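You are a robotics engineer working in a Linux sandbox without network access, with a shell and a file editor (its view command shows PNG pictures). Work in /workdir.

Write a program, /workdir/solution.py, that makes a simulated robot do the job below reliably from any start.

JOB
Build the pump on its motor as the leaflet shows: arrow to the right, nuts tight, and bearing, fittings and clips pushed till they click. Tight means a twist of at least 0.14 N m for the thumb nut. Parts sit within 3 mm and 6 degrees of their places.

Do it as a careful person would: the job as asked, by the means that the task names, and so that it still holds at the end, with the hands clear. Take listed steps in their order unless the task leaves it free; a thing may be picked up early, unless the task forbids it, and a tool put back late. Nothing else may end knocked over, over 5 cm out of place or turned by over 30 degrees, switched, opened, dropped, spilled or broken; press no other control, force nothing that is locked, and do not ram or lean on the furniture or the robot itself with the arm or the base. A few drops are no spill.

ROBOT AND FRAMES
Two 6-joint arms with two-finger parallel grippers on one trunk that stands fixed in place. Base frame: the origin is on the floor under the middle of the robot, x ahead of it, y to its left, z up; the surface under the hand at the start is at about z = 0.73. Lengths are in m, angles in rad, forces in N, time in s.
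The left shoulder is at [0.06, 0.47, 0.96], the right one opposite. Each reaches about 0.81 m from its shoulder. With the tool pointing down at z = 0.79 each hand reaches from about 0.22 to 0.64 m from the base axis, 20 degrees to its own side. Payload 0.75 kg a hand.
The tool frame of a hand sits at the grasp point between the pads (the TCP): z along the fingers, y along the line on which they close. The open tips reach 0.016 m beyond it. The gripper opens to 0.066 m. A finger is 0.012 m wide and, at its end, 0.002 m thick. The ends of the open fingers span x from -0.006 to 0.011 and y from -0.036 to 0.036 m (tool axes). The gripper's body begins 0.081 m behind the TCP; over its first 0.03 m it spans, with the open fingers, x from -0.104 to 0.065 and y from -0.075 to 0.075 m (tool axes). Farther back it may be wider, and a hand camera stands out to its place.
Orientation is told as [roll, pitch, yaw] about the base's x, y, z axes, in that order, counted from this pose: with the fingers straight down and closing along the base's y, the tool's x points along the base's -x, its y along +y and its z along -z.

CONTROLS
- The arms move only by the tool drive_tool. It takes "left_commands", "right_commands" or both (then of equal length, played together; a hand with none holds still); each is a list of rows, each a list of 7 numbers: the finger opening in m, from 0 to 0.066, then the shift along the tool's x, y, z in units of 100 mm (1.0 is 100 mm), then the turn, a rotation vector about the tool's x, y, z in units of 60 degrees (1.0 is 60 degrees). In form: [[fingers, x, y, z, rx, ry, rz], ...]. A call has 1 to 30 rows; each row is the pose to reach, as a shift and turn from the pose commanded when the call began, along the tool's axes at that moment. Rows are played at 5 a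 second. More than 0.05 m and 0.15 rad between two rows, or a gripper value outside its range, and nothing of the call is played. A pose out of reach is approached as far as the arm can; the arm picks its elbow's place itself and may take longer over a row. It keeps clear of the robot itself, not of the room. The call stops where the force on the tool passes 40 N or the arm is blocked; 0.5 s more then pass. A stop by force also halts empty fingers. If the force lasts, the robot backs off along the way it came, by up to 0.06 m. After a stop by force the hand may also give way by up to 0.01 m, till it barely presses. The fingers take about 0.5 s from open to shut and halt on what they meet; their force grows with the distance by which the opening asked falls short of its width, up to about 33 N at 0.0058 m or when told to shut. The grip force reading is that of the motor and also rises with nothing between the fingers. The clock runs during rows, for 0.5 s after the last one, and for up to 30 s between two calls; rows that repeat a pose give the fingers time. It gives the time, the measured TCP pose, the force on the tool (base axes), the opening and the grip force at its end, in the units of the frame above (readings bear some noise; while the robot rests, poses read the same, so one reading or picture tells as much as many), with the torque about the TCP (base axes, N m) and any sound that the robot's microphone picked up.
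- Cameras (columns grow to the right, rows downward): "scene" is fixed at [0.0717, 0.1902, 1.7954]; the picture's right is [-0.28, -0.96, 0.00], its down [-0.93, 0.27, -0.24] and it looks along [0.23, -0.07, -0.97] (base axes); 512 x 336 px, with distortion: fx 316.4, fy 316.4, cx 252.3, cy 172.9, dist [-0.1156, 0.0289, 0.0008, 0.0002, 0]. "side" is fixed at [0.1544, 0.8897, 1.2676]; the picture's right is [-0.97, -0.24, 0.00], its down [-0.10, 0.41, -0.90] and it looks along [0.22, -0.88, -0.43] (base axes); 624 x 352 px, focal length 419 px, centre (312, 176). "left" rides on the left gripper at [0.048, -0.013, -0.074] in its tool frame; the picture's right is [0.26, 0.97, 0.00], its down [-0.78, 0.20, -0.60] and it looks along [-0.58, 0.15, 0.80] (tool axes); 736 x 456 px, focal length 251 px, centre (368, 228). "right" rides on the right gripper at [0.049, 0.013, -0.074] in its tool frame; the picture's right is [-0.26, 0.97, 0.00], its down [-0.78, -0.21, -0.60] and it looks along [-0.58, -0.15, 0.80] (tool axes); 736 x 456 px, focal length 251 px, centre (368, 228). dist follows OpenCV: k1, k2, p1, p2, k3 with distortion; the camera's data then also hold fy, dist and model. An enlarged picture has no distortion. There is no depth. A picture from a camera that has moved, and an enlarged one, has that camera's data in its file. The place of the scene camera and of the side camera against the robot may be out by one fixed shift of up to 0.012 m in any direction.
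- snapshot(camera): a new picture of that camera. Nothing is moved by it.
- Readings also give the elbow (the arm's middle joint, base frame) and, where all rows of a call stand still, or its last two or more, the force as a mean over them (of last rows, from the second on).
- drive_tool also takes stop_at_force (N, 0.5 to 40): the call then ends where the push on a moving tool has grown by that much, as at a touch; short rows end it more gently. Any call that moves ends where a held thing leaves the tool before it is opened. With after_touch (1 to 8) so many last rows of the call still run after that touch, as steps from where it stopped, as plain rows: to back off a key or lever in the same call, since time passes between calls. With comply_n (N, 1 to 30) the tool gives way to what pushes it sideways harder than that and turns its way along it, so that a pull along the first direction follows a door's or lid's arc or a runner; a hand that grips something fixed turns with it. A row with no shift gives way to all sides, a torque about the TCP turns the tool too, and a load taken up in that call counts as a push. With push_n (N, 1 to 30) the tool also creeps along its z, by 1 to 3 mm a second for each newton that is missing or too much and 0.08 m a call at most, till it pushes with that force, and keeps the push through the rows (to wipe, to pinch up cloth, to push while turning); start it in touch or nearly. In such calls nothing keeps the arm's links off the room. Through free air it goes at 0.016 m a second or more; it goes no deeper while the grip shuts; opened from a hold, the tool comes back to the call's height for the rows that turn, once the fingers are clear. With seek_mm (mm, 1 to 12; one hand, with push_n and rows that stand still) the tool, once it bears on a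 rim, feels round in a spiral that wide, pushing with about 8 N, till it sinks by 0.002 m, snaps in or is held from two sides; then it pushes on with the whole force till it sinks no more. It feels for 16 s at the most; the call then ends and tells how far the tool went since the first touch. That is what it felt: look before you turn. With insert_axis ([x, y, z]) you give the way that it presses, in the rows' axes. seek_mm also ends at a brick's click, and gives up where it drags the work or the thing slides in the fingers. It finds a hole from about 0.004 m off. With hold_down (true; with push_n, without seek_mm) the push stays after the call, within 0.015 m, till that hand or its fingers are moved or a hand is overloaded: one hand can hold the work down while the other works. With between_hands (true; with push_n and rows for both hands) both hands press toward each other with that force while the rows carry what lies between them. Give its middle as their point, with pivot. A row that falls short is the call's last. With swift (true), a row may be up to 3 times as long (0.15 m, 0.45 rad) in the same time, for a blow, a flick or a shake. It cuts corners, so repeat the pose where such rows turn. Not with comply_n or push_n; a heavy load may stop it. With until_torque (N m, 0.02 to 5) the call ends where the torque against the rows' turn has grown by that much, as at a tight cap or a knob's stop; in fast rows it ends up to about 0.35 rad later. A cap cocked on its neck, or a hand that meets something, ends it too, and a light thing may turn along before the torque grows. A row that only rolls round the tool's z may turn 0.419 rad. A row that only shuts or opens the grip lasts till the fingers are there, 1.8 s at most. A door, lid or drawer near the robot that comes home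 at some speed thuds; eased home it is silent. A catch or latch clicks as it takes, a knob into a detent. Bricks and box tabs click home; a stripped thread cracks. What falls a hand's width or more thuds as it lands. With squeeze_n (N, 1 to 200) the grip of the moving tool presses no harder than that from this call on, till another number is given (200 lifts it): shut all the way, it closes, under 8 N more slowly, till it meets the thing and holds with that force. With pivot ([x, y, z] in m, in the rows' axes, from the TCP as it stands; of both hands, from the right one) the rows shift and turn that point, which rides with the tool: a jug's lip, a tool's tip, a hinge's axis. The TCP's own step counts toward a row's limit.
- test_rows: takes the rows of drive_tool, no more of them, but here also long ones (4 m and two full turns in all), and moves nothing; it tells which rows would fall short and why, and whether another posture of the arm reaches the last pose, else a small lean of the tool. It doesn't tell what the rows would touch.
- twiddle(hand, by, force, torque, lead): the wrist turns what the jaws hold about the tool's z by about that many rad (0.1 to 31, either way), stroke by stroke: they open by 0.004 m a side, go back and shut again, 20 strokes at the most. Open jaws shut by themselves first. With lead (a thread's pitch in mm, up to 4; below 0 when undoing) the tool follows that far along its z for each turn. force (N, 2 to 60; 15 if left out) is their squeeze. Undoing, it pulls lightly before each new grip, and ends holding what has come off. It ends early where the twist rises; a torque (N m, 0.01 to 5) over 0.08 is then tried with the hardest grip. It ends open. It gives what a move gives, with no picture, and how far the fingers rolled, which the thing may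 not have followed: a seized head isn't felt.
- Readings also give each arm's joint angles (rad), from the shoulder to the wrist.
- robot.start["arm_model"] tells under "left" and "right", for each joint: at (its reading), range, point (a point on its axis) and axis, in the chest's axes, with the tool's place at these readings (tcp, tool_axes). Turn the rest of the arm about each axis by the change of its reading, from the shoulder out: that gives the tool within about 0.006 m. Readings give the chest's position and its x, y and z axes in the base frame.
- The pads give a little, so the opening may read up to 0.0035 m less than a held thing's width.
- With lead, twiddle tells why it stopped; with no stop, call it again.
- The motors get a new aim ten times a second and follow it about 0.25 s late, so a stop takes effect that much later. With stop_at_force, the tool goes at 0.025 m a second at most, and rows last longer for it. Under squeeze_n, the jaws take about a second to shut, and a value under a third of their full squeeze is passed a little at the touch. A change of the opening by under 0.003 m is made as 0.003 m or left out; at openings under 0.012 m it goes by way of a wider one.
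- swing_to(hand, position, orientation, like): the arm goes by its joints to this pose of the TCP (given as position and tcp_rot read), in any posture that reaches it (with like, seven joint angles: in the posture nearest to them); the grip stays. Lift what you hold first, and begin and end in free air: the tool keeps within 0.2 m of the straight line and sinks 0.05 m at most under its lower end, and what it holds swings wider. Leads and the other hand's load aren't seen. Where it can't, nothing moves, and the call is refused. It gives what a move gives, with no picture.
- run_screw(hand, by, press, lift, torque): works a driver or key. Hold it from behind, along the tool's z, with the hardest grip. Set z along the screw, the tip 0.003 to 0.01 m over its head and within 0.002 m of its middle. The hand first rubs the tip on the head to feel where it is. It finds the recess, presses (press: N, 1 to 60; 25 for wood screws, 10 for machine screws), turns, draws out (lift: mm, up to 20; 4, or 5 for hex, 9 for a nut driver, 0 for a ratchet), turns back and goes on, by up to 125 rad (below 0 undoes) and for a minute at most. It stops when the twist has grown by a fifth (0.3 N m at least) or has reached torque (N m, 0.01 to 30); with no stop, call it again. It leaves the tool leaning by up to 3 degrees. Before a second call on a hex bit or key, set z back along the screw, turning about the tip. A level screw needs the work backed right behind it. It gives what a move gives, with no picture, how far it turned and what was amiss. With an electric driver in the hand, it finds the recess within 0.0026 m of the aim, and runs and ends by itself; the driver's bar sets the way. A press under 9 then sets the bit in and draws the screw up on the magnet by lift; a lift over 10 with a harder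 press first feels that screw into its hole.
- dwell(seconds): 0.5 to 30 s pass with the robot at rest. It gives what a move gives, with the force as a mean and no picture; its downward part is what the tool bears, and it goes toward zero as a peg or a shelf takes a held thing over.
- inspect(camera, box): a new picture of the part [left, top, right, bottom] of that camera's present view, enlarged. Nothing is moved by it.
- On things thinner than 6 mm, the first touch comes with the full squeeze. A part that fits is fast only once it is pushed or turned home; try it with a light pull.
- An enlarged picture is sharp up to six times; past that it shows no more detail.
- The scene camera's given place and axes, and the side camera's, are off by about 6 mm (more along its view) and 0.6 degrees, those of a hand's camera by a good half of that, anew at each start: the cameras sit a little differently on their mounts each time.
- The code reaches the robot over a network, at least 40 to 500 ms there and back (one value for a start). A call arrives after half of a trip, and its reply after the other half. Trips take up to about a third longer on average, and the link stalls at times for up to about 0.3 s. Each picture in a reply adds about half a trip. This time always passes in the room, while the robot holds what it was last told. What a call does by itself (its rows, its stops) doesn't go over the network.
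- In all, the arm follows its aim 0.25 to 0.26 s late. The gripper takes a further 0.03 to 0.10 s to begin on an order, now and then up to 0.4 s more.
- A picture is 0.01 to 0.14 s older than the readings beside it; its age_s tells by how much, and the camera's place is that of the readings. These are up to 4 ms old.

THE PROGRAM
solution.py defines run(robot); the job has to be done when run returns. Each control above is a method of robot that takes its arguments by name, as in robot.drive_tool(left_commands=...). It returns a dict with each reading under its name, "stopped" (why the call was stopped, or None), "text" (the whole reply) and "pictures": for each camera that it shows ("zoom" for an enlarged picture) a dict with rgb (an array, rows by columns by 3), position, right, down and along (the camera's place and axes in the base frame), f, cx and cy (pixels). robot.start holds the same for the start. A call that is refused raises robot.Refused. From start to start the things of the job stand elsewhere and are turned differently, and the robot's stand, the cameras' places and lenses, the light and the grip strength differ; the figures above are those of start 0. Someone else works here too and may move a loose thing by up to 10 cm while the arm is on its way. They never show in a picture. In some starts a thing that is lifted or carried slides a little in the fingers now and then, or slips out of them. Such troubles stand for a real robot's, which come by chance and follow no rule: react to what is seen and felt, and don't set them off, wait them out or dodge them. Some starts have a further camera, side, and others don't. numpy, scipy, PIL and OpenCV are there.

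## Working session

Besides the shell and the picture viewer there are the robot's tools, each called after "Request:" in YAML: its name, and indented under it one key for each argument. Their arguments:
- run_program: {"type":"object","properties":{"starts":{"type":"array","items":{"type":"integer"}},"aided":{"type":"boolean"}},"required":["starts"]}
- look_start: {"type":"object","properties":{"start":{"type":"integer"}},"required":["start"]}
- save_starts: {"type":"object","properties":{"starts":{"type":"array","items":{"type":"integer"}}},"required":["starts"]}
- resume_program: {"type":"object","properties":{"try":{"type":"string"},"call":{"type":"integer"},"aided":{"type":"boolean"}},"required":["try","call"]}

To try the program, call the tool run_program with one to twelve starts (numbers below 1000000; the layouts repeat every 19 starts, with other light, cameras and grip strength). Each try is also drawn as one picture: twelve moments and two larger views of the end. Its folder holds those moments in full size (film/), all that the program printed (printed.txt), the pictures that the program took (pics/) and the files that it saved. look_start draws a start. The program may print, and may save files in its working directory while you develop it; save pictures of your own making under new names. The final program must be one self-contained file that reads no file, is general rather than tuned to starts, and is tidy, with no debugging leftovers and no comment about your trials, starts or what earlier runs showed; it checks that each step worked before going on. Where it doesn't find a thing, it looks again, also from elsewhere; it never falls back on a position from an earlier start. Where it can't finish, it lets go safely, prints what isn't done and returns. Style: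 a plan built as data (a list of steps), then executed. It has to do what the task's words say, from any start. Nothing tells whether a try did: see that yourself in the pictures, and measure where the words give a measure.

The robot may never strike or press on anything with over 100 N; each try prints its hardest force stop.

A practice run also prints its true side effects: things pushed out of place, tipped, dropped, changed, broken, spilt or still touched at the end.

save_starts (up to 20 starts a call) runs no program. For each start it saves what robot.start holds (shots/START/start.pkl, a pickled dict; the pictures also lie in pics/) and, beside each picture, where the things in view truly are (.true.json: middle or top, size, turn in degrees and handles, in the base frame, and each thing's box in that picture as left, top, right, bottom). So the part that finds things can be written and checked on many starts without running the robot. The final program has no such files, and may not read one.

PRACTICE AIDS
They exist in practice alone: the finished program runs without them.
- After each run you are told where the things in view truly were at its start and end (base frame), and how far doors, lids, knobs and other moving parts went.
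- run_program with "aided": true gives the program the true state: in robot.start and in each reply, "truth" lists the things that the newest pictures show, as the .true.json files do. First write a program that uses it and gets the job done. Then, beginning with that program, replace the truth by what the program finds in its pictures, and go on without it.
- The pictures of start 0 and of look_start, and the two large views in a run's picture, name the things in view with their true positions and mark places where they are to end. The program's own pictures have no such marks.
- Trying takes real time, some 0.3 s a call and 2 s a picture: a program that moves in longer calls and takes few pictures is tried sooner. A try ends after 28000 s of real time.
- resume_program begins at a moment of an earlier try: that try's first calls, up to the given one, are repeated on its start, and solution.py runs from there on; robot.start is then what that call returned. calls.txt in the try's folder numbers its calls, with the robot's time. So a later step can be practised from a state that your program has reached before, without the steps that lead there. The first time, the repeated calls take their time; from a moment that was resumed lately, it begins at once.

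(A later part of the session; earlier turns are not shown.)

Request:
run_program:
  starts: [95,96,97,98,99,100,101,102,103,104,110,111]
  aided: false

```text
start 95: the program ran to its end; ended at 2776 s after 1635 calls; force stops 0; side effects: none; picture: runs/090_start95/film.png
truly, at the start (base frame, m): bearing housing middle [0.259, 0.318, 0.741], turned -129.0 degrees; pump diaphragm middle [0.614, 0.382, 0.735], turned 68.0 degrees; valve plate middle [0.376, 0.145, 0.736], turned -18.0 degrees; valve cartridge middle [0.248, 0.166, 0.739], turned -177.0 degrees; valve cartridge middle [0.295, 0.192, 0.739], turned 119.0 degrees; valve cartridge middle [0.541, 0.153, 0.739], turned 93.0 degrees; valve cartridge middle [0.386, -0.007, 0.736], turned -105.0 degrees; pump cover middle [0.27, -0.081, 0.745], turned -123.0 degrees; drive bearing middle [0.349, -0.015, 0.737], turned 174.0 degrees; thumb nut middle [0.363, -0.102, 0.737], turned 104.0 degrees; thumb nut middle [0.344, -0.186, 0.737], turned 27.0 degrees; thumb nut middle [0.477, -0.168, 0.737], turned -171.0 degrees; thumb nut middle [0.41, -0.11, 0.737], turned 145.0 degrees; port fitting middle [0.505, 0.257, 0.742], turned 76.0 degrees; port clip middle [0.561, -0.21, 0.737], turned 168.0 degrees; port fitting middle [0.311, -0.244, 0.742], turned 54.0 degrees
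truly, at the end (base frame, m): bearing housing middle [0.461, -0.001, 0.833], turned -90.0 degrees; pump diaphragm middle [0.459, 0.0, 0.842], turned 0.0 degrees; valve plate middle [0.46, 0.0, 0.854], turned 179.0 degrees; valve cartridge middle [0.477, -0.001, 0.861], turned -106.0 degrees; valve cartridge middle [0.444, 0.0, 0.862], turned -166.0 degrees; valve cartridge middle [0.461, 0.016, 0.861], turned 127.0 degrees; valve cartridge middle [0.46, -0.016, 0.861], turned 3.0 degrees; pump cover middle [0.461, -0.001, 0.875], turned -90.0 degrees; drive bearing middle [0.46, 0.0, 0.829], turned -110.0 degrees; thumb nut middle [0.482, 0.022, 0.897], turned 176.0 degrees; thumb nut middle [0.482, -0.022, 0.897], turned -18.0 degrees; thumb nut middle [0.438, -0.022, 0.897], turned -87.0 degrees; thumb nut middle [0.438, 0.022, 0.897], turned -110.0 degrees; port fitting middle [0.461, 0.057, 0.874], turned 1.0 degrees; port clip middle [0.461, 0.039, 0.882], turned 90.0 degrees; port fitting middle [0.46, -0.058, 0.874], turned 0.0 degrees
Fitted: bearing
Fitted: bearing housing
Fitted: diaphragm
Fitted: valve plate
Fitted: cartridge 1
Fitted: cartridge 2
Setback: the cartridge isn't where it was
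Fitted: cartridge 3
Fitted: cartridge 4
Fitted: cartridge 1
Fitted: cartridge 2
Fitted: cartridge 3
Fitted: cover
Fitted: thumb nut 1
Fitted: thumb nut 2
Fitted: thumb nut 3
Fitted: thumb nut 4
Fitted: thumb nut 1
Fitted: thumb nut 2
Fitted: thumb nut 3
Fitted: thumb nut 4
Fitted: fitting 1
Fitted: fitting 2
Fitted: clip 1
Fitted: clip 2

start 96: the program ran to its end; ended at 3170 s after 1406 calls; force stops 0; side effects: none; picture: runs/090_start96/film.png
truly, at the start (base frame, m): bearing housing middle [0.434, 0.031, 0.741], turned -17.0 degrees; pump diaphragm middle [0.464, 0.152, 0.735], turned -12.0 degrees; valve plate middle [0.564, 0.183, 0.736], turned -1.0 degrees; valve cartridge middle [0.392, 0.136, 0.736], turned 79.0 degrees; valve cartridge middle [0.501, -0.02, 0.739], turned -156.0 degrees; valve cartridge middle [0.532, 0.083, 0.739], turned -114.0 degrees; valve cartridge middle [0.285, -0.061, 0.739], turned -119.0 degrees; pump cover middle [0.296, 0.026, 0.745], turned 119.0 degrees; drive bearing middle [0.194, 0.088, 0.737], turned -93.0 degrees; thumb nut middle [0.388, -0.226, 0.737], turned -54.0 degrees; thumb nut middle [0.23, -0.19, 0.737], turned 71.0 degrees; thumb nut middle [0.53, -0.204, 0.737], turned -176.0 degrees; thumb nut middle [0.479, -0.282, 0.737], turned -39.0 degrees; port fitting middle [0.465, 0.269, 0.742], turned 57.0 degrees; port clip middle [0.562, -0.321, 0.737], turned 16.0 degrees; port fitting middle [0.32, -0.326, 0.742], turned 79.0 degrees
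truly, at the end (base frame, m): bearing housing middle [0.411, -0.1, 0.833], turned 0.0 degrees; pump diaphragm middle [0.41, -0.099, 0.842], turned 0.0 degrees; valve plate middle [0.41, -0.101, 0.854], turned 0.0 degrees; valve cartridge middle [0.426, -0.101, 0.862], turned -36.0 degrees; pump cover middle [0.409, -0.099, 0.875], turned -90.0 degrees; drive bearing middle [0.41, -0.1, 0.829], turned 30.0 degrees; thumb nut middle [0.388, -0.078, 0.897], turned 56.0 degrees; thumb nut middle [0.432, -0.122, 0.897], turned 136.0 degrees; thumb nut middle [0.432, -0.078, 0.897], turned -44.0 degrees; thumb nut middle [0.388, -0.122, 0.897], turned 114.0 degrees; port fitting middle [0.409, -0.042, 0.874], turned 180.0 degrees; port clip middle [0.409, -0.059, 0.882], turned 90.0 degrees; port fitting middle [0.409, -0.157, 0.874], turned 0.0 degrees; port clip middle [0.409, -0.14, 0.882], turned -90.0 degrees
Fitted: bearing
Fitted: bearing housing
Fitted: diaphragm
Fitted: valve plate
Fitted: cartridge 1
Fitted: cartridge 2
Fitted: cartridge 3
Fitted: cartridge 4
Fitted: cartridge 1
Fitted: cartridge 2
Fitted: cartridge 3
Fitted: cover
Fitted: thumb nut 1
Fitted: thumb nut 2
Fitted: thumb nut 3
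Fitted: thumb nut 4
Fitted: thumb nut 1
Fitted: thumb nut 2
Fitted: thumb nut 3
Fitted: thumb nut 4
Fitted: fitting 1
Fitted: fitting 2
Fitted: clip 1
Fitted: clip 2

start 97: the program ran to its end; ended at 2563 s after 1356 calls; force stops 0; side effects: none; picture: runs/090_start97/film.png
truly, at the start (base frame, m): bearing housing middle [0.539, 0.272, 0.741], turned 15.0 degrees; pump diaphragm middle [0.596, 0.185, 0.735], turned -14.0 degrees; valve plate middle [0.335, 0.124, 0.736], turned 28.0 degrees; valve cartridge middle [0.302, 0.294, 0.739], turned -126.0 degrees; valve cartridge middle [0.383, 0.25, 0.739], turned 74.0 degrees; valve cartridge middle [0.637, 0.386, 0.739], turned 116.0 degrees; valve cartridge middle [0.612, 0.266, 0.739], turned -159.0 degrees; pump cover middle [0.449, -0.28, 0.745], turned 4.0 degrees; drive bearing middle [0.452, 0.322, 0.737], turned 17.0 degrees; thumb nut middle [0.336, 0.018, 0.737], turned 69.0 degrees; thumb nut middle [0.284, 0.038, 0.737], turned 15.0 degrees; thumb nut middle [0.503, -0.036, 0.737], turned 71.0 degrees; thumb nut middle [0.398, -0.041, 0.737], turned 16.0 degrees; port fitting middle [0.409, 0.529, 0.742], turned 108.0 degrees; port clip middle [0.569, -0.013, 0.737], turned -76.0 degrees; port fitting middle [0.335, -0.13, 0.742], turned 72.0 degrees
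truly, at the end (base frame, m): bearing housing middle [0.46, 0.151, 0.833], turned 0.0 degrees; pump diaphragm middle [0.459, 0.151, 0.842], turned -90.0 degrees; valve plate middle [0.459, 0.151, 0.854], turned 90.0 degrees; valve cartridge middle [0.443, 0.151, 0.861], turned -74.0 degrees; valve cartridge middle [0.459, 0.134, 0.861], turned 73.0 degrees; valve cartridge middle [0.475, 0.151, 0.861], turned 19.0 degrees; valve cartridge middle [0.459, 0.167, 0.861], turned -159.0 degrees; pump cover middle [0.459, 0.151, 0.875], turned -90.0 degrees; drive bearing middle [0.46, 0.15, 0.829], turned 27.0 degrees; thumb nut middle [0.438, 0.128, 0.897], turned -93.0 degrees; thumb nut middle [0.438, 0.172, 0.897], turned -125.0 degrees; thumb nut middle [0.482, 0.128, 0.897], turned 172.0 degrees; thumb nut middle [0.482, 0.172, 0.897], turned -161.0 degrees; port fitting middle [0.46, 0.093, 0.874], turned 0.0 degrees; port clip middle [0.459, 0.191, 0.882], turned -90.0 degrees; port fitting middle [0.459, 0.208, 0.874], turned 0.0 degrees
Fitted: bearing
Fitted: bearing housing
Setback: the diaphragm can't be made out in the fingers
Setback: the diaphragm can't be made out in the fingers
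Fitted: diaphragm
Fitted: valve plate
Fitted: cartridge 1
Fitted: cartridge 2
Fitted: cartridge 3
Fitted: cartridge 4
Fitted: cartridge 1
Fitted: cartridge 2
Fitted: cartridge 3
Fitted: cover
Fitted: thumb nut 1
Fitted: thumb nut 2
Fitted: thumb nut 3
Setback: the thumb nut isn't where it was
Fitted: thumb nut 4
Fitted: thumb nut 1
Fitted: thumb nut 2
Fitted: thumb nut 3
Fitted: thumb nut 4
Fitted: fitting 1
Fitted: fitting 2
Fitted: clip 1
Fitted: clip 2

start 98: the program ran to its end; ended at 2865 s after 1405 calls; force stops 0; side effects: none; picture: runs/090_start98/film.png
truly, at the start (base frame, m): bearing housing middle [0.276, 0.059, 0.741], turned -29.0 degrees; pump diaphragm middle [0.246, 0.406, 0.735], turned 89.0 degrees; valve plate middle [0.252, 0.193, 0.736], turned 110.0 degrees; valve cartridge middle [0.328, 0.303, 0.736], turned -1.0 degrees; valve cartridge middle [0.575, 0.226, 0.739], turned 130.0 degrees; valve cartridge middle [0.454, 0.161, 0.739], turned -148.0 degrees; valve cartridge middle [0.579, 0.324, 0.739], turned 105.0 degrees; pump cover middle [0.401, -0.389, 0.745], turned 2.0 degrees; drive bearing middle [0.365, 0.119, 0.737], turned -46.0 degrees; thumb nut middle [0.274, -0.086, 0.737], turned 96.0 degrees; thumb nut middle [0.281, -0.135, 0.737], turned -159.0 degrees; thumb nut middle [0.439, -0.119, 0.737], turned 174.0 degrees; thumb nut middle [0.491, -0.264, 0.737], turned -3.0 degrees; port fitting middle [0.315, 0.363, 0.742], turned 71.0 degrees; port clip middle [0.499, -0.183, 0.737], turned -5.0 degrees; port fitting middle [0.37, -0.232, 0.742], turned 82.0 degrees
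truly, at the end (base frame, m): bearing housing middle [0.411, -0.001, 0.833], turned 0.0 degrees; pump diaphragm middle [0.411, -0.001, 0.842], turned 180.0 degrees; valve plate middle [0.411, 0.0, 0.854], turned -180.0 degrees; valve cartridge middle [0.395, 0.0, 0.861], turned -11.0 degrees; valve cartridge middle [0.427, 0.0, 0.861], turned 68.0 degrees; valve cartridge middle [0.41, -0.016, 0.862], turned 14.0 degrees; valve cartridge middle [0.41, 0.016, 0.861], turned 104.0 degrees; pump cover middle [0.411, 0.001, 0.875], turned -90.0 degrees; drive bearing middle [0.41, 0.0, 0.829], turned 3.0 degrees; thumb nut middle [0.432, 0.022, 0.897], turned -160.0 degrees; thumb nut middle [0.388, -0.022, 0.897], turned -85.0 degrees; thumb nut middle [0.388, 0.022, 0.897], turned -116.0 degrees; thumb nut middle [0.432, -0.022, 0.897], turned 113.0 degrees; port fitting middle [0.411, 0.058, 0.874], turned 180.0 degrees; port clip middle [0.411, 0.041, 0.882], turned 90.0 degrees; port fitting middle [0.411, -0.057, 0.874], turned 0.0 degrees
Fitted: bearing
Fitted: bearing housing
Fitted: diaphragm
Fitted: valve plate
Fitted: cartridge 1
Fitted: cartridge 2
Fitted: cartridge 3
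Fitted: cartridge 4
Fitted: cartridge 1
Fitted: cartridge 2
Fitted: cartridge 3
Fitted: cover
Fitted: thumb nut 1
Fitted: thumb nut 2
Fitted: thumb nut 3
Fitted: thumb nut 4
Fitted: thumb nut 1
Fitted: thumb nut 2
Fitted: thumb nut 3
Fitted: thumb nut 4
Fitted: fitting 1
Fitted: fitting 2
Fitted: clip 1
Fitted: clip 2

start 99: the program ran to its end; ended at 2787 s after 1690 calls; force stops 0; side effects: none; picture: runs/090_start99/film.png
truly, at the start (base frame, m): bearing housing middle [0.342, -0.119, 0.741], turned 2.0 degrees; pump diaphragm middle [0.64, 0.094, 0.735], turned 116.0 degrees; valve plate middle [0.312, 0.301, 0.736], turned -9.0 degrees; valve cartridge middle [0.329, 0.112, 0.739], turned 136.0 degrees; valve cartridge middle [0.441, 0.159, 0.739], turned -33.0 degrees; valve cartridge middle [0.429, 0.127, 0.739], turned 125.0 degrees; valve cartridge middle [0.524, 0.309, 0.739], turned -94.0 degrees; pump cover middle [0.354, -0.006, 0.745], turned 90.0 degrees; drive bearing middle [0.419, 0.035, 0.737], turned 3.0 degrees; thumb nut middle [0.555, -0.116, 0.737], turned -78.0 degrees; thumb nut middle [0.473, -0.258, 0.737], turned -101.0 degrees; thumb nut middle [0.468, -0.112, 0.737], turned -173.0 degrees; thumb nut middle [0.6, -0.127, 0.737], turned -61.0 degrees; port fitting middle [0.385, 0.41, 0.742], turned 109.0 degrees; port clip middle [0.534, -0.193, 0.737], turned 86.0 degrees; port fitting middle [0.42, -0.183, 0.742], turned 119.0 degrees
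truly, at the end (base frame, m): bearing housing middle [0.51, 0.0, 0.833], turned -90.0 degrees; pump diaphragm middle [0.509, 0.0, 0.842], turned 180.0 degrees; valve plate middle [0.509, 0.001, 0.854], turned 180.0 degrees; valve cartridge middle [0.525, 0.001, 0.861], turned 44.0 degrees; valve cartridge middle [0.493, 0.001, 0.862], turned 51.0 degrees; valve cartridge middle [0.509, 0.016, 0.861], turned -94.0 degrees; valve cartridge middle [0.509, -0.015, 0.862], turned 140.0 degrees; pump cover middle [0.511, 0.0, 0.875], turned -90.0 degrees; drive bearing middle [0.51, 0.0, 0.829], turned 62.0 degrees; thumb nut middle [0.488, -0.022, 0.897], turned -19.0 degrees; thumb nut middle [0.532, -0.022, 0.897], turned -163.0 degrees; thumb nut middle [0.488, 0.022, 0.897], turned 150.0 degrees; thumb nut middle [0.532, 0.022, 0.897], turned -56.0 degrees; port fitting middle [0.511, 0.058, 0.874], turned 180.0 degrees; port clip middle [0.511, 0.041, 0.882], turned 90.0 degrees; port fitting middle [0.51, -0.057, 0.874], turned 0.0 degrees
Fitted: bearing
Setback: the bearing housing has slipped from the fingers
Fitted: bearing housing
Setback: the diaphragm can't be made out in the fingers
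Fitted: diaphragm
Fitted: valve plate
Fitted: cartridge 1
Fitted: cartridge 2
Fitted: cartridge 3
Fitted: cartridge 4
Fitted: cartridge 1
Fitted: cartridge 2
Fitted: cartridge 3
Fitted: cover
Fitted: thumb nut 1
Fitted: thumb nut 2
Fitted: thumb nut 3
Fitted: thumb nut 4
Fitted: thumb nut 1
Fitted: thumb nut 2
Fitted: thumb nut 3
Fitted: thumb nut 4
Fitted: fitting 1
Fitted: fitting 2
Fitted: clip 1
Fitted: clip 2

start 100: the program ran to its end; ended at 2614 s after 1548 calls; force stops 0; side effects: none; picture: runs/090_start100/film.png
truly, at the start (base frame, m): bearing housing middle [0.285, 0.38, 0.741], turned -14.0 degrees; pump diaphragm middle [0.314, 0.044, 0.735], turned 166.0 degrees; valve plate middle [0.607, 0.133, 0.736], turned -86.0 degrees; valve cartridge middle [0.468, 0.347, 0.739], turned 52.0 degrees; valve cartridge middle [0.497, 0.143, 0.739], turned -22.0 degrees; valve cartridge middle [0.343, 0.212, 0.739], turned -1.0 degrees; valve cartridge middle [0.428, 0.421, 0.739], turned 10.0 degrees; pump cover middle [0.561, 0.048, 0.745], turned -13.0 degrees; drive bearing middle [0.289, 0.119, 0.737], turned 114.0 degrees; thumb nut middle [0.287, -0.124, 0.737], turned -166.0 degrees; thumb nut middle [0.292, -0.32, 0.737], turned 64.0 degrees; thumb nut middle [0.339, -0.136, 0.737], turned -6.0 degrees; thumb nut middle [0.294, -0.17, 0.737], turned 174.0 degrees; port fitting middle [0.415, 0.349, 0.742], turned 95.0 degrees; port clip middle [0.39, -0.25, 0.737], turned -134.0 degrees; port fitting middle [0.39, -0.323, 0.742], turned 70.0 degrees
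truly, at the end (base frame, m): bearing housing middle [0.461, -0.05, 0.833], turned 0.0 degrees; pump diaphragm middle [0.46, -0.049, 0.842], turned 91.0 degrees; valve plate middle [0.46, -0.05, 0.854], turned -180.0 degrees; valve cartridge middle [0.46, -0.035, 0.861], turned -178.0 degrees; valve cartridge middle [0.476, -0.051, 0.862], turned 15.0 degrees; valve cartridge middle [0.46, -0.067, 0.861], turned -135.0 degrees; valve cartridge middle [0.444, -0.051, 0.861], turned 71.0 degrees; pump cover middle [0.461, -0.051, 0.875], turned -90.0 degrees; drive bearing middle [0.46, -0.05, 0.829], turned -88.0 degrees; thumb nut middle [0.438, -0.072, 0.897], turned -147.0 degrees; thumb nut middle [0.482, -0.072, 0.897], turned 47.0 degrees; thumb nut middle [0.482, -0.028, 0.897], turned -55.0 degrees; thumb nut middle [0.438, -0.028, 0.897], turned -41.0 degrees; port fitting middle [0.461, 0.007, 0.874], turned 180.0 degrees; port clip middle [0.461, -0.01, 0.882], turned -90.0 degrees; port fitting middle [0.461, -0.108, 0.874], turned 0.0 degrees
Setback: the bearing has slipped from the fingers
Fitted: bearing
Setback: the bearing housing has slipped from the fingers
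Fitted: bearing housing
Setback: the diaphragm has been moved
Fitted: diaphragm
Fitted: valve plate
Fitted: cartridge 1
Fitted: cartridge 2
Fitted: cartridge 3
Fitted: cartridge 4
Fitted: cartridge 1
Fitted: cartridge 2
Fitted: cartridge 3
Fitted: cover
Fitted: thumb nut 1
Fitted: thumb nut 2
Fitted: thumb nut 3
Setback: the fingers don't find the thumb nut 4
Fitted: thumb nut 4
Fitted: thumb nut 1
Fitted: thumb nut 2
Fitted: thumb nut 3
Fitted: thumb nut 4
Fitted: fitting 1
Fitted: fitting 2
Fitted: clip 1
Setback: the clip has slipped from the fingers
Fitted: clip 2

start 101: the program ran to its end; ended at 2373 s after 1404 calls; force stops 0; side effects: none; picture: runs/090_start101/film.png
truly, at the start (base frame, m): bearing housing middle [0.336, -0.113, 0.741], turned 159.0 degrees; pump diaphragm middle [0.345, 0.049, 0.735], turned 90.0 degrees; valve plate middle [0.483, 0.112, 0.736], turned -68.0 degrees; valve cartridge middle [0.662, 0.193, 0.739], turned -158.0 degrees; valve cartridge middle [0.609, 0.107, 0.739], turned 55.0 degrees; valve cartridge middle [0.591, -0.036, 0.739], turned 107.0 degrees; valve cartridge middle [0.257, 0.039, 0.739], turned -29.0 degrees; pump cover middle [0.573, -0.305, 0.745], turned -123.0 degrees; drive bearing middle [0.268, 0.162, 0.737], turned 43.0 degrees; thumb nut middle [0.355, -0.246, 0.737], turned 124.0 degrees; thumb nut middle [0.393, -0.192, 0.737], turned 102.0 degrees; thumb nut middle [0.541, -0.207, 0.737], turned -91.0 degrees; thumb nut middle [0.5, -0.241, 0.737], turned -64.0 degrees; port fitting middle [0.378, 0.364, 0.742], turned 94.0 degrees; port clip middle [0.503, -0.296, 0.737], turned -88.0 degrees; port fitting middle [0.338, -0.345, 0.742], turned 82.0 degrees
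truly, at the end (base frame, m): bearing housing middle [0.461, -0.049, 0.833], turned -90.0 degrees; pump diaphragm middle [0.46, -0.05, 0.842], turned 90.0 degrees; valve plate middle [0.461, -0.049, 0.854], turned 180.0 degrees; valve cartridge middle [0.46, -0.033, 0.861], turned -118.0 degrees; valve cartridge middle [0.46, -0.065, 0.862], turned -78.0 degrees; valve cartridge middle [0.444, -0.05, 0.861], turned 32.0 degrees; valve cartridge middle [0.476, -0.049, 0.861], turned -79.0 degrees; pump cover middle [0.461, -0.049, 0.875], turned -90.0 degrees; drive bearing middle [0.46, -0.05, 0.829], turned 163.0 degrees; thumb nut middle [0.482, -0.072, 0.897], turned 125.0 degrees; thumb nut middle [0.438, -0.028, 0.897], turned 138.0 degrees; thumb nut middle [0.482, -0.028, 0.897], turned -35.0 degrees; thumb nut middle [0.438, -0.072, 0.897], turned 47.0 degrees; port fitting middle [0.461, 0.008, 0.874], turned 180.0 degrees; port clip middle [0.461, -0.009, 0.882], turned -90.0 degrees; port fitting middle [0.461, -0.107, 0.874], turned 0.0 degrees
Fitted: bearing
Fitted: bearing housing
Setback: the diaphragm isn't where it was
Fitted: diaphragm
Fitted: valve plate
Fitted: cartridge 1
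Fitted: cartridge 2
Fitted: cartridge 3
Fitted: cartridge 4
Fitted: cartridge 1
Fitted: cartridge 2
Fitted: cartridge 3
Fitted: cover
Fitted: thumb nut 1
Fitted: thumb nut 2
Fitted: thumb nut 3
Fitted: thumb nut 4
Fitted: thumb nut 1
Fitted: thumb nut 2
Fitted: thumb nut 3
Fitted: thumb nut 4
Fitted: fitting 1
Fitted: fitting 2
Fitted: clip 1
Fitted: clip 2

start 102: the program ran to its end; ended at 2662 s after 1325 calls; force stops 0; side effects: none; picture: runs/090_start102/film.png
truly, at the start (base frame, m): bearing housing middle [0.449, 0.073, 0.741], turned -39.0 degrees; pump diaphragm middle [0.542, -0.221, 0.735], turned 122.0 degrees; valve plate middle [0.568, -0.037, 0.736], turned -142.0 degrees; valve cartridge middle [0.36, 0.033, 0.739], turned 147.0 degrees; valve cartridge middle [0.307, -0.159, 0.739], turned 118.0 degrees; valve cartridge middle [0.24, 0.167, 0.739], turned 9.0 degrees; valve cartridge middle [0.517, 0.225, 0.739], turned -78.0 degrees; pump cover middle [0.285, -0.491, 0.745], turned -159.0 degrees; drive bearing middle [0.276, 0.047, 0.737], turned -91.0 degrees; thumb nut middle [0.246, -0.218, 0.737], turned -112.0 degrees; thumb nut middle [0.279, -0.32, 0.737], turned -130.0 degrees; thumb nut middle [0.303, -0.213, 0.737], turned 7.0 degrees; thumb nut middle [0.452, -0.249, 0.737], turned 8.0 degrees; port fitting middle [0.256, 0.226, 0.742], turned 89.0 degrees; port clip middle [0.381, -0.202, 0.737], turned 133.0 degrees; port fitting middle [0.339, -0.338, 0.742], turned 88.0 degrees
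truly, at the end (base frame, m): bearing housing middle [0.41, -0.1, 0.833], turned -90.0 degrees; pump diaphragm middle [0.41, -0.101, 0.842], turned -180.0 degrees; valve plate middle [0.41, -0.099, 0.854], turned 1.0 degrees; valve cartridge middle [0.426, -0.1, 0.861], turned -163.0 degrees; valve cartridge middle [0.41, -0.083, 0.861], turned 16.0 degrees; valve cartridge middle [0.394, -0.1, 0.861], turned 111.0 degrees; valve cartridge middle [0.411, -0.115, 0.861], turned -152.0 degrees; pump cover middle [0.409, -0.1, 0.875], turned -90.0 degrees; drive bearing middle [0.41, -0.1, 0.829], turned 47.0 degrees; thumb nut middle [0.388, -0.078, 0.897], turned -36.0 degrees; thumb nut middle [0.432, -0.122, 0.897], turned -82.0 degrees; thumb nut middle [0.388, -0.122, 0.897], turned 100.0 degrees; thumb nut middle [0.432, -0.078, 0.897], turned 125.0 degrees; port fitting middle [0.409, -0.043, 0.874], turned 180.0 degrees; port clip middle [0.409, -0.06, 0.882], turned -90.0 degrees; port fitting middle [0.409, -0.158, 0.874], turned 0.0 degrees
Fitted: bearing
Fitted: bearing housing
Fitted: diaphragm
Setback: the valve plate has been moved
Setback: the fingers don't get round the valve plate
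Fitted: valve plate
Fitted: cartridge 1
Fitted: cartridge 2
Fitted: cartridge 3
Fitted: cartridge 4
Fitted: cartridge 1
Fitted: cartridge 2
Fitted: cartridge 3
Fitted: cover
Fitted: thumb nut 1
Fitted: thumb nut 2
Fitted: thumb nut 3
Fitted: thumb nut 4
Fitted: thumb nut 1
Fitted: thumb nut 2
Fitted: thumb nut 3
Fitted: thumb nut 4
Fitted: fitting 1
Fitted: fitting 2
Fitted: clip 1
Fitted: clip 2

start 103: the program ran to its end; ended at 2381 s after 1235 calls; force stops 0; side effects: none; picture: runs/090_start103/film.png
truly, at the start (base frame, m): bearing housing middle [0.502, 0.211, 0.741], turned -85.0 degrees; pump diaphragm middle [0.601, 0.399, 0.735], turned 150.0 degrees; valve plate middle [0.463, 0.605, 0.736], turned -119.0 degrees; valve cartridge middle [0.229, 0.205, 0.739], turned -25.0 degrees; valve cartridge middle [0.324, 0.195, 0.739], turned -153.0 degrees; valve cartridge middle [0.226, 0.069, 0.739], turned -95.0 degrees; valve cartridge middle [0.383, 0.206, 0.739], turned 11.0 degrees; pump cover middle [0.518, -0.034, 0.745], turned 111.0 degrees; drive bearing middle [0.292, 0.145, 0.737], turned -131.0 degrees; thumb nut middle [0.245, -0.001, 0.737], turned -39.0 degrees; thumb nut middle [0.32, 0.02, 0.737], turned 64.0 degrees; thumb nut middle [0.505, 0.035, 0.737], turned 164.0 degrees; thumb nut middle [0.438, -0.012, 0.737], turned 136.0 degrees; port fitting middle [0.434, 0.5, 0.742], turned 73.0 degrees; port clip middle [0.345, -0.115, 0.737], turned 164.0 degrees; port fitting middle [0.404, -0.213, 0.742], turned 53.0 degrees
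truly, at the end (base frame, m): bearing housing middle [0.409, 0.1, 0.833], turned -180.0 degrees; pump diaphragm middle [0.41, 0.1, 0.842], turned 90.0 degrees; valve plate middle [0.411, 0.1, 0.854], turned 90.0 degrees; valve cartridge middle [0.394, 0.1, 0.861], turned 49.0 degrees; valve cartridge middle [0.41, 0.084, 0.862], turned -33.0 degrees; valve cartridge middle [0.41, 0.116, 0.861], turned 50.0 degrees; valve cartridge middle [0.427, 0.1, 0.861], turned -50.0 degrees; pump cover middle [0.409, 0.1, 0.875], turned -90.0 degrees; drive bearing middle [0.41, 0.1, 0.829], turned -177.0 degrees; thumb nut middle [0.388, 0.078, 0.897], turned -141.0 degrees; thumb nut middle [0.432, 0.122, 0.897], turned -132.0 degrees; thumb nut middle [0.388, 0.122, 0.897], turned -169.0 degrees; thumb nut middle [0.432, 0.078, 0.897], turned 120.0 degrees; port fitting middle [0.409, 0.043, 0.874], turned 0.0 degrees; port clip middle [0.409, 0.06, 0.882], turned 91.0 degrees; port fitting middle [0.409, 0.157, 0.874], turned -180.0 degrees
Fitted: bearing
Setback: the bearing housing isn't where it was
Fitted: bearing housing
Fitted: diaphragm
Fitted: valve plate
Fitted: cartridge 1
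Fitted: cartridge 2
Fitted: cartridge 3
Fitted: cartridge 4
Fitted: cartridge 1
Fitted: cartridge 2
Fitted: cartridge 3
Fitted: cover
Fitted: thumb nut 1
Fitted: thumb nut 2
Fitted: thumb nut 3
Fitted: thumb nut 4
Fitted: thumb nut 1
Fitted: thumb nut 2
Fitted: thumb nut 3
Fitted: thumb nut 4
Fitted: fitting 1
Fitted: fitting 2
Setback: the clip has slipped from the fingers
Fitted: clip 1
Fitted: clip 2

start 104: the program ran to its end; ended at 3008 s after 1407 calls; force stops 0; side effects: none; picture: runs/090_start104/film.png
truly, at the start (base frame, m): bearing housing middle [0.221, 0.098, 0.741], turned -17.0 degrees; pump diaphragm middle [0.228, 0.446, 0.735], turned 13.0 degrees; valve plate middle [0.432, 0.555, 0.736], turned 174.0 degrees; valve cartridge middle [0.266, 0.203, 0.739], turned -81.0 degrees; valve cartridge middle [0.605, 0.031, 0.739], turned 162.0 degrees; valve cartridge middle [0.515, 0.425, 0.739], turned -116.0 degrees; valve cartridge middle [0.607, 0.197, 0.739], turned -50.0 degrees; pump cover middle [0.496, 0.277, 0.745], turned -149.0 degrees; drive bearing middle [0.413, 0.249, 0.737], turned -43.0 degrees; thumb nut middle [0.455, 0.008, 0.737], turned 9.0 degrees; thumb nut middle [0.301, -0.059, 0.737], turned 158.0 degrees; thumb nut middle [0.358, 0.004, 0.737], turned -80.0 degrees; thumb nut middle [0.372, -0.13, 0.737], turned -168.0 degrees; port fitting middle [0.449, 0.408, 0.742], turned 55.0 degrees; port clip middle [0.538, -0.061, 0.737], turned -86.0 degrees; port fitting middle [0.328, -0.199, 0.742], turned 102.0 degrees
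truly, at the end (base frame, m): bearing housing middle [0.41, 0.1, 0.833], turned -90.0 degrees; pump diaphragm middle [0.41, 0.1, 0.842], turned 0.0 degrees; valve plate middle [0.41, 0.1, 0.854], turned 180.0 degrees; valve cartridge middle [0.41, 0.084, 0.862], turned 64.0 degrees; valve cartridge middle [0.41, 0.116, 0.861], turned -170.0 degrees; valve cartridge middle [0.426, 0.099, 0.862], turned -130.0 degrees; pump cover middle [0.409, 0.099, 0.875], turned -90.0 degrees; drive bearing middle [0.41, 0.1, 0.829], turned -32.0 degrees; thumb nut middle [0.388, 0.078, 0.897], turned 55.0 degrees; thumb nut middle [0.432, 0.122, 0.897], turned -4.0 degrees; thumb nut middle [0.432, 0.078, 0.897], turned -27.0 degrees; thumb nut middle [0.388, 0.122, 0.897], turned 8.0 degrees; port fitting middle [0.409, 0.042, 0.874], turned 0.0 degrees; port clip middle [0.409, 0.139, 0.882], turned 89.0 degrees; port fitting middle [0.409, 0.156, 0.874], turned -180.0 degrees; port clip middle [0.409, 0.059, 0.882], turned 90.0 degrees
Fitted: bearing
Setback: the bearing housing has slipped from the fingers
Fitted: bearing housing
Fitted: diaphragm
Fitted: valve plate
Fitted: cartridge 1
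Fitted: cartridge 2
Fitted: cartridge 3
Fitted: cartridge 4
Fitted: cartridge 1
Fitted: cartridge 2
Fitted: cartridge 3
Fitted: cover
Fitted: thumb nut 1
Setback: the thumb nut has slipped from the fingers
Fitted: thumb nut 2
Fitted: thumb nut 3
Fitted: thumb nut 4
Fitted: thumb nut 1
Fitted: thumb nut 2
Fitted: thumb nut 3
Fitted: thumb nut 4
Fitted: fitting 1
Fitted: fitting 2
Fitted: clip 1
Setback: the clip has slipped from the fingers
Fitted: clip 2

start 110: the program ran to its end; ended at 2401 s after 1304 calls; force stops 0; side effects: none; picture: runs/090_start110/film.png
truly, at the start (base frame, m): bearing housing middle [0.333, -0.119, 0.741], turned 80.0 degrees; pump diaphragm middle [0.654, -0.39, 0.735], turned -88.0 degrees; valve plate middle [0.667, 0.196, 0.736], turned 155.0 degrees; valve cartridge middle [0.36, -0.024, 0.739], turned -173.0 degrees; valve cartridge middle [0.544, -0.166, 0.749], turned 5.0 degrees; valve cartridge middle [0.441, -0.101, 0.739], turned -62.0 degrees; valve cartridge middle [0.324, 0.156, 0.739], turned -132.0 degrees; pump cover middle [0.391, -0.562, 0.745], turned -124.0 degrees; drive bearing middle [0.302, -0.048, 0.737], turned 118.0 degrees; thumb nut middle [0.36, -0.259, 0.737], turned 48.0 degrees; thumb nut middle [0.326, -0.385, 0.737], turned 95.0 degrees; thumb nut middle [0.613, -0.307, 0.737], turned 62.0 degrees; thumb nut middle [0.551, -0.357, 0.737], turned -125.0 degrees; port fitting middle [0.437, 0.215, 0.742], turned 90.0 degrees; port clip middle [0.5, -0.374, 0.737], turned -22.0 degrees; port fitting middle [0.407, -0.379, 0.742], turned 115.0 degrees
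truly, at the end (base frame, m): bearing housing middle [0.509, -0.201, 0.833], turned 90.0 degrees; pump diaphragm middle [0.509, -0.2, 0.842], turned -90.0 degrees; valve plate middle [0.51, -0.2, 0.854], turned 90.0 degrees; valve cartridge middle [0.526, -0.2, 0.861], turned -128.0 degrees; valve cartridge middle [0.494, -0.2, 0.861], turned 114.0 degrees; valve cartridge middle [0.51, -0.184, 0.861], turned -92.0 degrees; valve cartridge middle [0.51, -0.216, 0.861], turned 147.0 degrees; pump cover middle [0.51, -0.199, 0.875], turned -90.0 degrees; drive bearing middle [0.51, -0.2, 0.829], turned -17.0 degrees; thumb nut middle [0.488, -0.178, 0.897], turned 136.0 degrees; thumb nut middle [0.532, -0.222, 0.897], turned 132.0 degrees; thumb nut middle [0.488, -0.222, 0.897], turned -130.0 degrees; thumb nut middle [0.532, -0.178, 0.897], turned -39.0 degrees; port fitting middle [0.51, -0.142, 0.874], turned 0.0 degrees; port clip middle [0.51, -0.159, 0.882], turned 90.0 degrees; port fitting middle [0.509, -0.257, 0.874], turned 0.0 degrees
Fitted: bearing
Fitted: bearing housing
Fitted: diaphragm
Fitted: valve plate
Fitted: cartridge 1
Fitted: cartridge 2
Setback: the fingers don't get round the cartridge
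Fitted: cartridge 3
Fitted: cartridge 4
Fitted: cartridge 1
Fitted: cartridge 2
Fitted: cartridge 3
Fitted: cover
Fitted: thumb nut 1
Fitted: thumb nut 2
Fitted: thumb nut 3
Fitted: thumb nut 4
Fitted: thumb nut 1
Fitted: thumb nut 2
Fitted: thumb nut 3
Fitted: thumb nut 4
Fitted: fitting 1
Fitted: fitting 2
Fitted: clip 1
Fitted: clip 2

start 111: the program ran to its end; ended at 2183 s after 1230 calls; force stops 0; side effects: none; picture: runs/090_start111/film.png
truly, at the start (base frame, m): bearing housing middle [0.263, -0.192, 0.741], turned 71.0 degrees; pump diaphragm middle [0.554, -0.069, 0.735], turned 20.0 degrees; valve plate middle [0.456, 0.103, 0.736], turned -26.0 degrees; valve cartridge middle [0.239, -0.025, 0.739], turned 85.0 degrees; valve cartridge middle [0.315, 0.063, 0.739], turned -177.0 degrees; valve cartridge middle [0.285, -0.028, 0.739], turned 27.0 degrees; valve cartridge middle [0.419, -0.045, 0.749], turned -116.0 degrees; pump cover middle [0.502, -0.27, 0.745], turned -114.0 degrees; drive bearing middle [0.229, 0.113, 0.737], turned 173.0 degrees; thumb nut middle [0.284, -0.078, 0.737], turned 173.0 degrees; thumb nut middle [0.352, -0.214, 0.737], turned 75.0 degrees; thumb nut middle [0.419, -0.228, 0.737], turned -148.0 degrees; thumb nut middle [0.397, -0.305, 0.737], turned -162.0 degrees; port fitting middle [0.347, 0.321, 0.742], turned 99.0 degrees; port clip middle [0.344, -0.417, 0.737], turned 18.0 degrees; port fitting middle [0.304, -0.285, 0.742], turned 112.0 degrees
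truly, at the end (base frame, m): bearing housing middle [0.41, -0.101, 0.833], turned 0.0 degrees; pump diaphragm middle [0.41, -0.1, 0.842], turned 0.0 degrees; valve plate middle [0.411, -0.099, 0.854], turned 0.0 degrees; valve cartridge middle [0.41, -0.084, 0.861], turned -70.0 degrees; valve cartridge middle [0.411, -0.115, 0.861], turned -18.0 degrees; pump cover middle [0.411, -0.1, 0.875], turned -90.0 degrees; drive bearing middle [0.41, -0.1, 0.829], turned -59.0 degrees; thumb nut middle [0.432, -0.078, 0.897], turned -22.0 degrees; thumb nut middle [0.388, -0.078, 0.897], turned -163.0 degrees; thumb nut middle [0.388, -0.122, 0.897], turned -35.0 degrees; thumb nut middle [0.432, -0.122, 0.897], turned -42.0 degrees; port fitting middle [0.411, -0.043, 0.874], turned 180.0 degrees; port clip middle [0.411, -0.14, 0.882], turned -90.0 degrees; port fitting middle [0.411, -0.157, 0.874], turned 0.0 degrees; port clip middle [0.411, -0.06, 0.882], turned -90.0 degrees; pump parts board middle [0.34, 0.17, 0.737], turned -90.0 degrees
Fitted: bearing
Fitted: bearing housing
Fitted: diaphragm
Fitted: valve plate
Fitted: cartridge 1
Setback: the cartridge isn't where it was
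Fitted: cartridge 2
Fitted: cartridge 3
Fitted: cartridge 4
Fitted: cartridge 1
Fitted: cartridge 2
Fitted: cartridge 3
Fitted: cover
Fitted: thumb nut 1
Fitted: thumb nut 2
Fitted: thumb nut 3
Fitted: thumb nut 4
Fitted: thumb nut 1
Fitted: thumb nut 2
Fitted: thumb nut 3
Fitted: thumb nut 4
Fitted: fitting 1
Fitted: fitting 2
Fitted: clip 1
Fitted: clip 2
```

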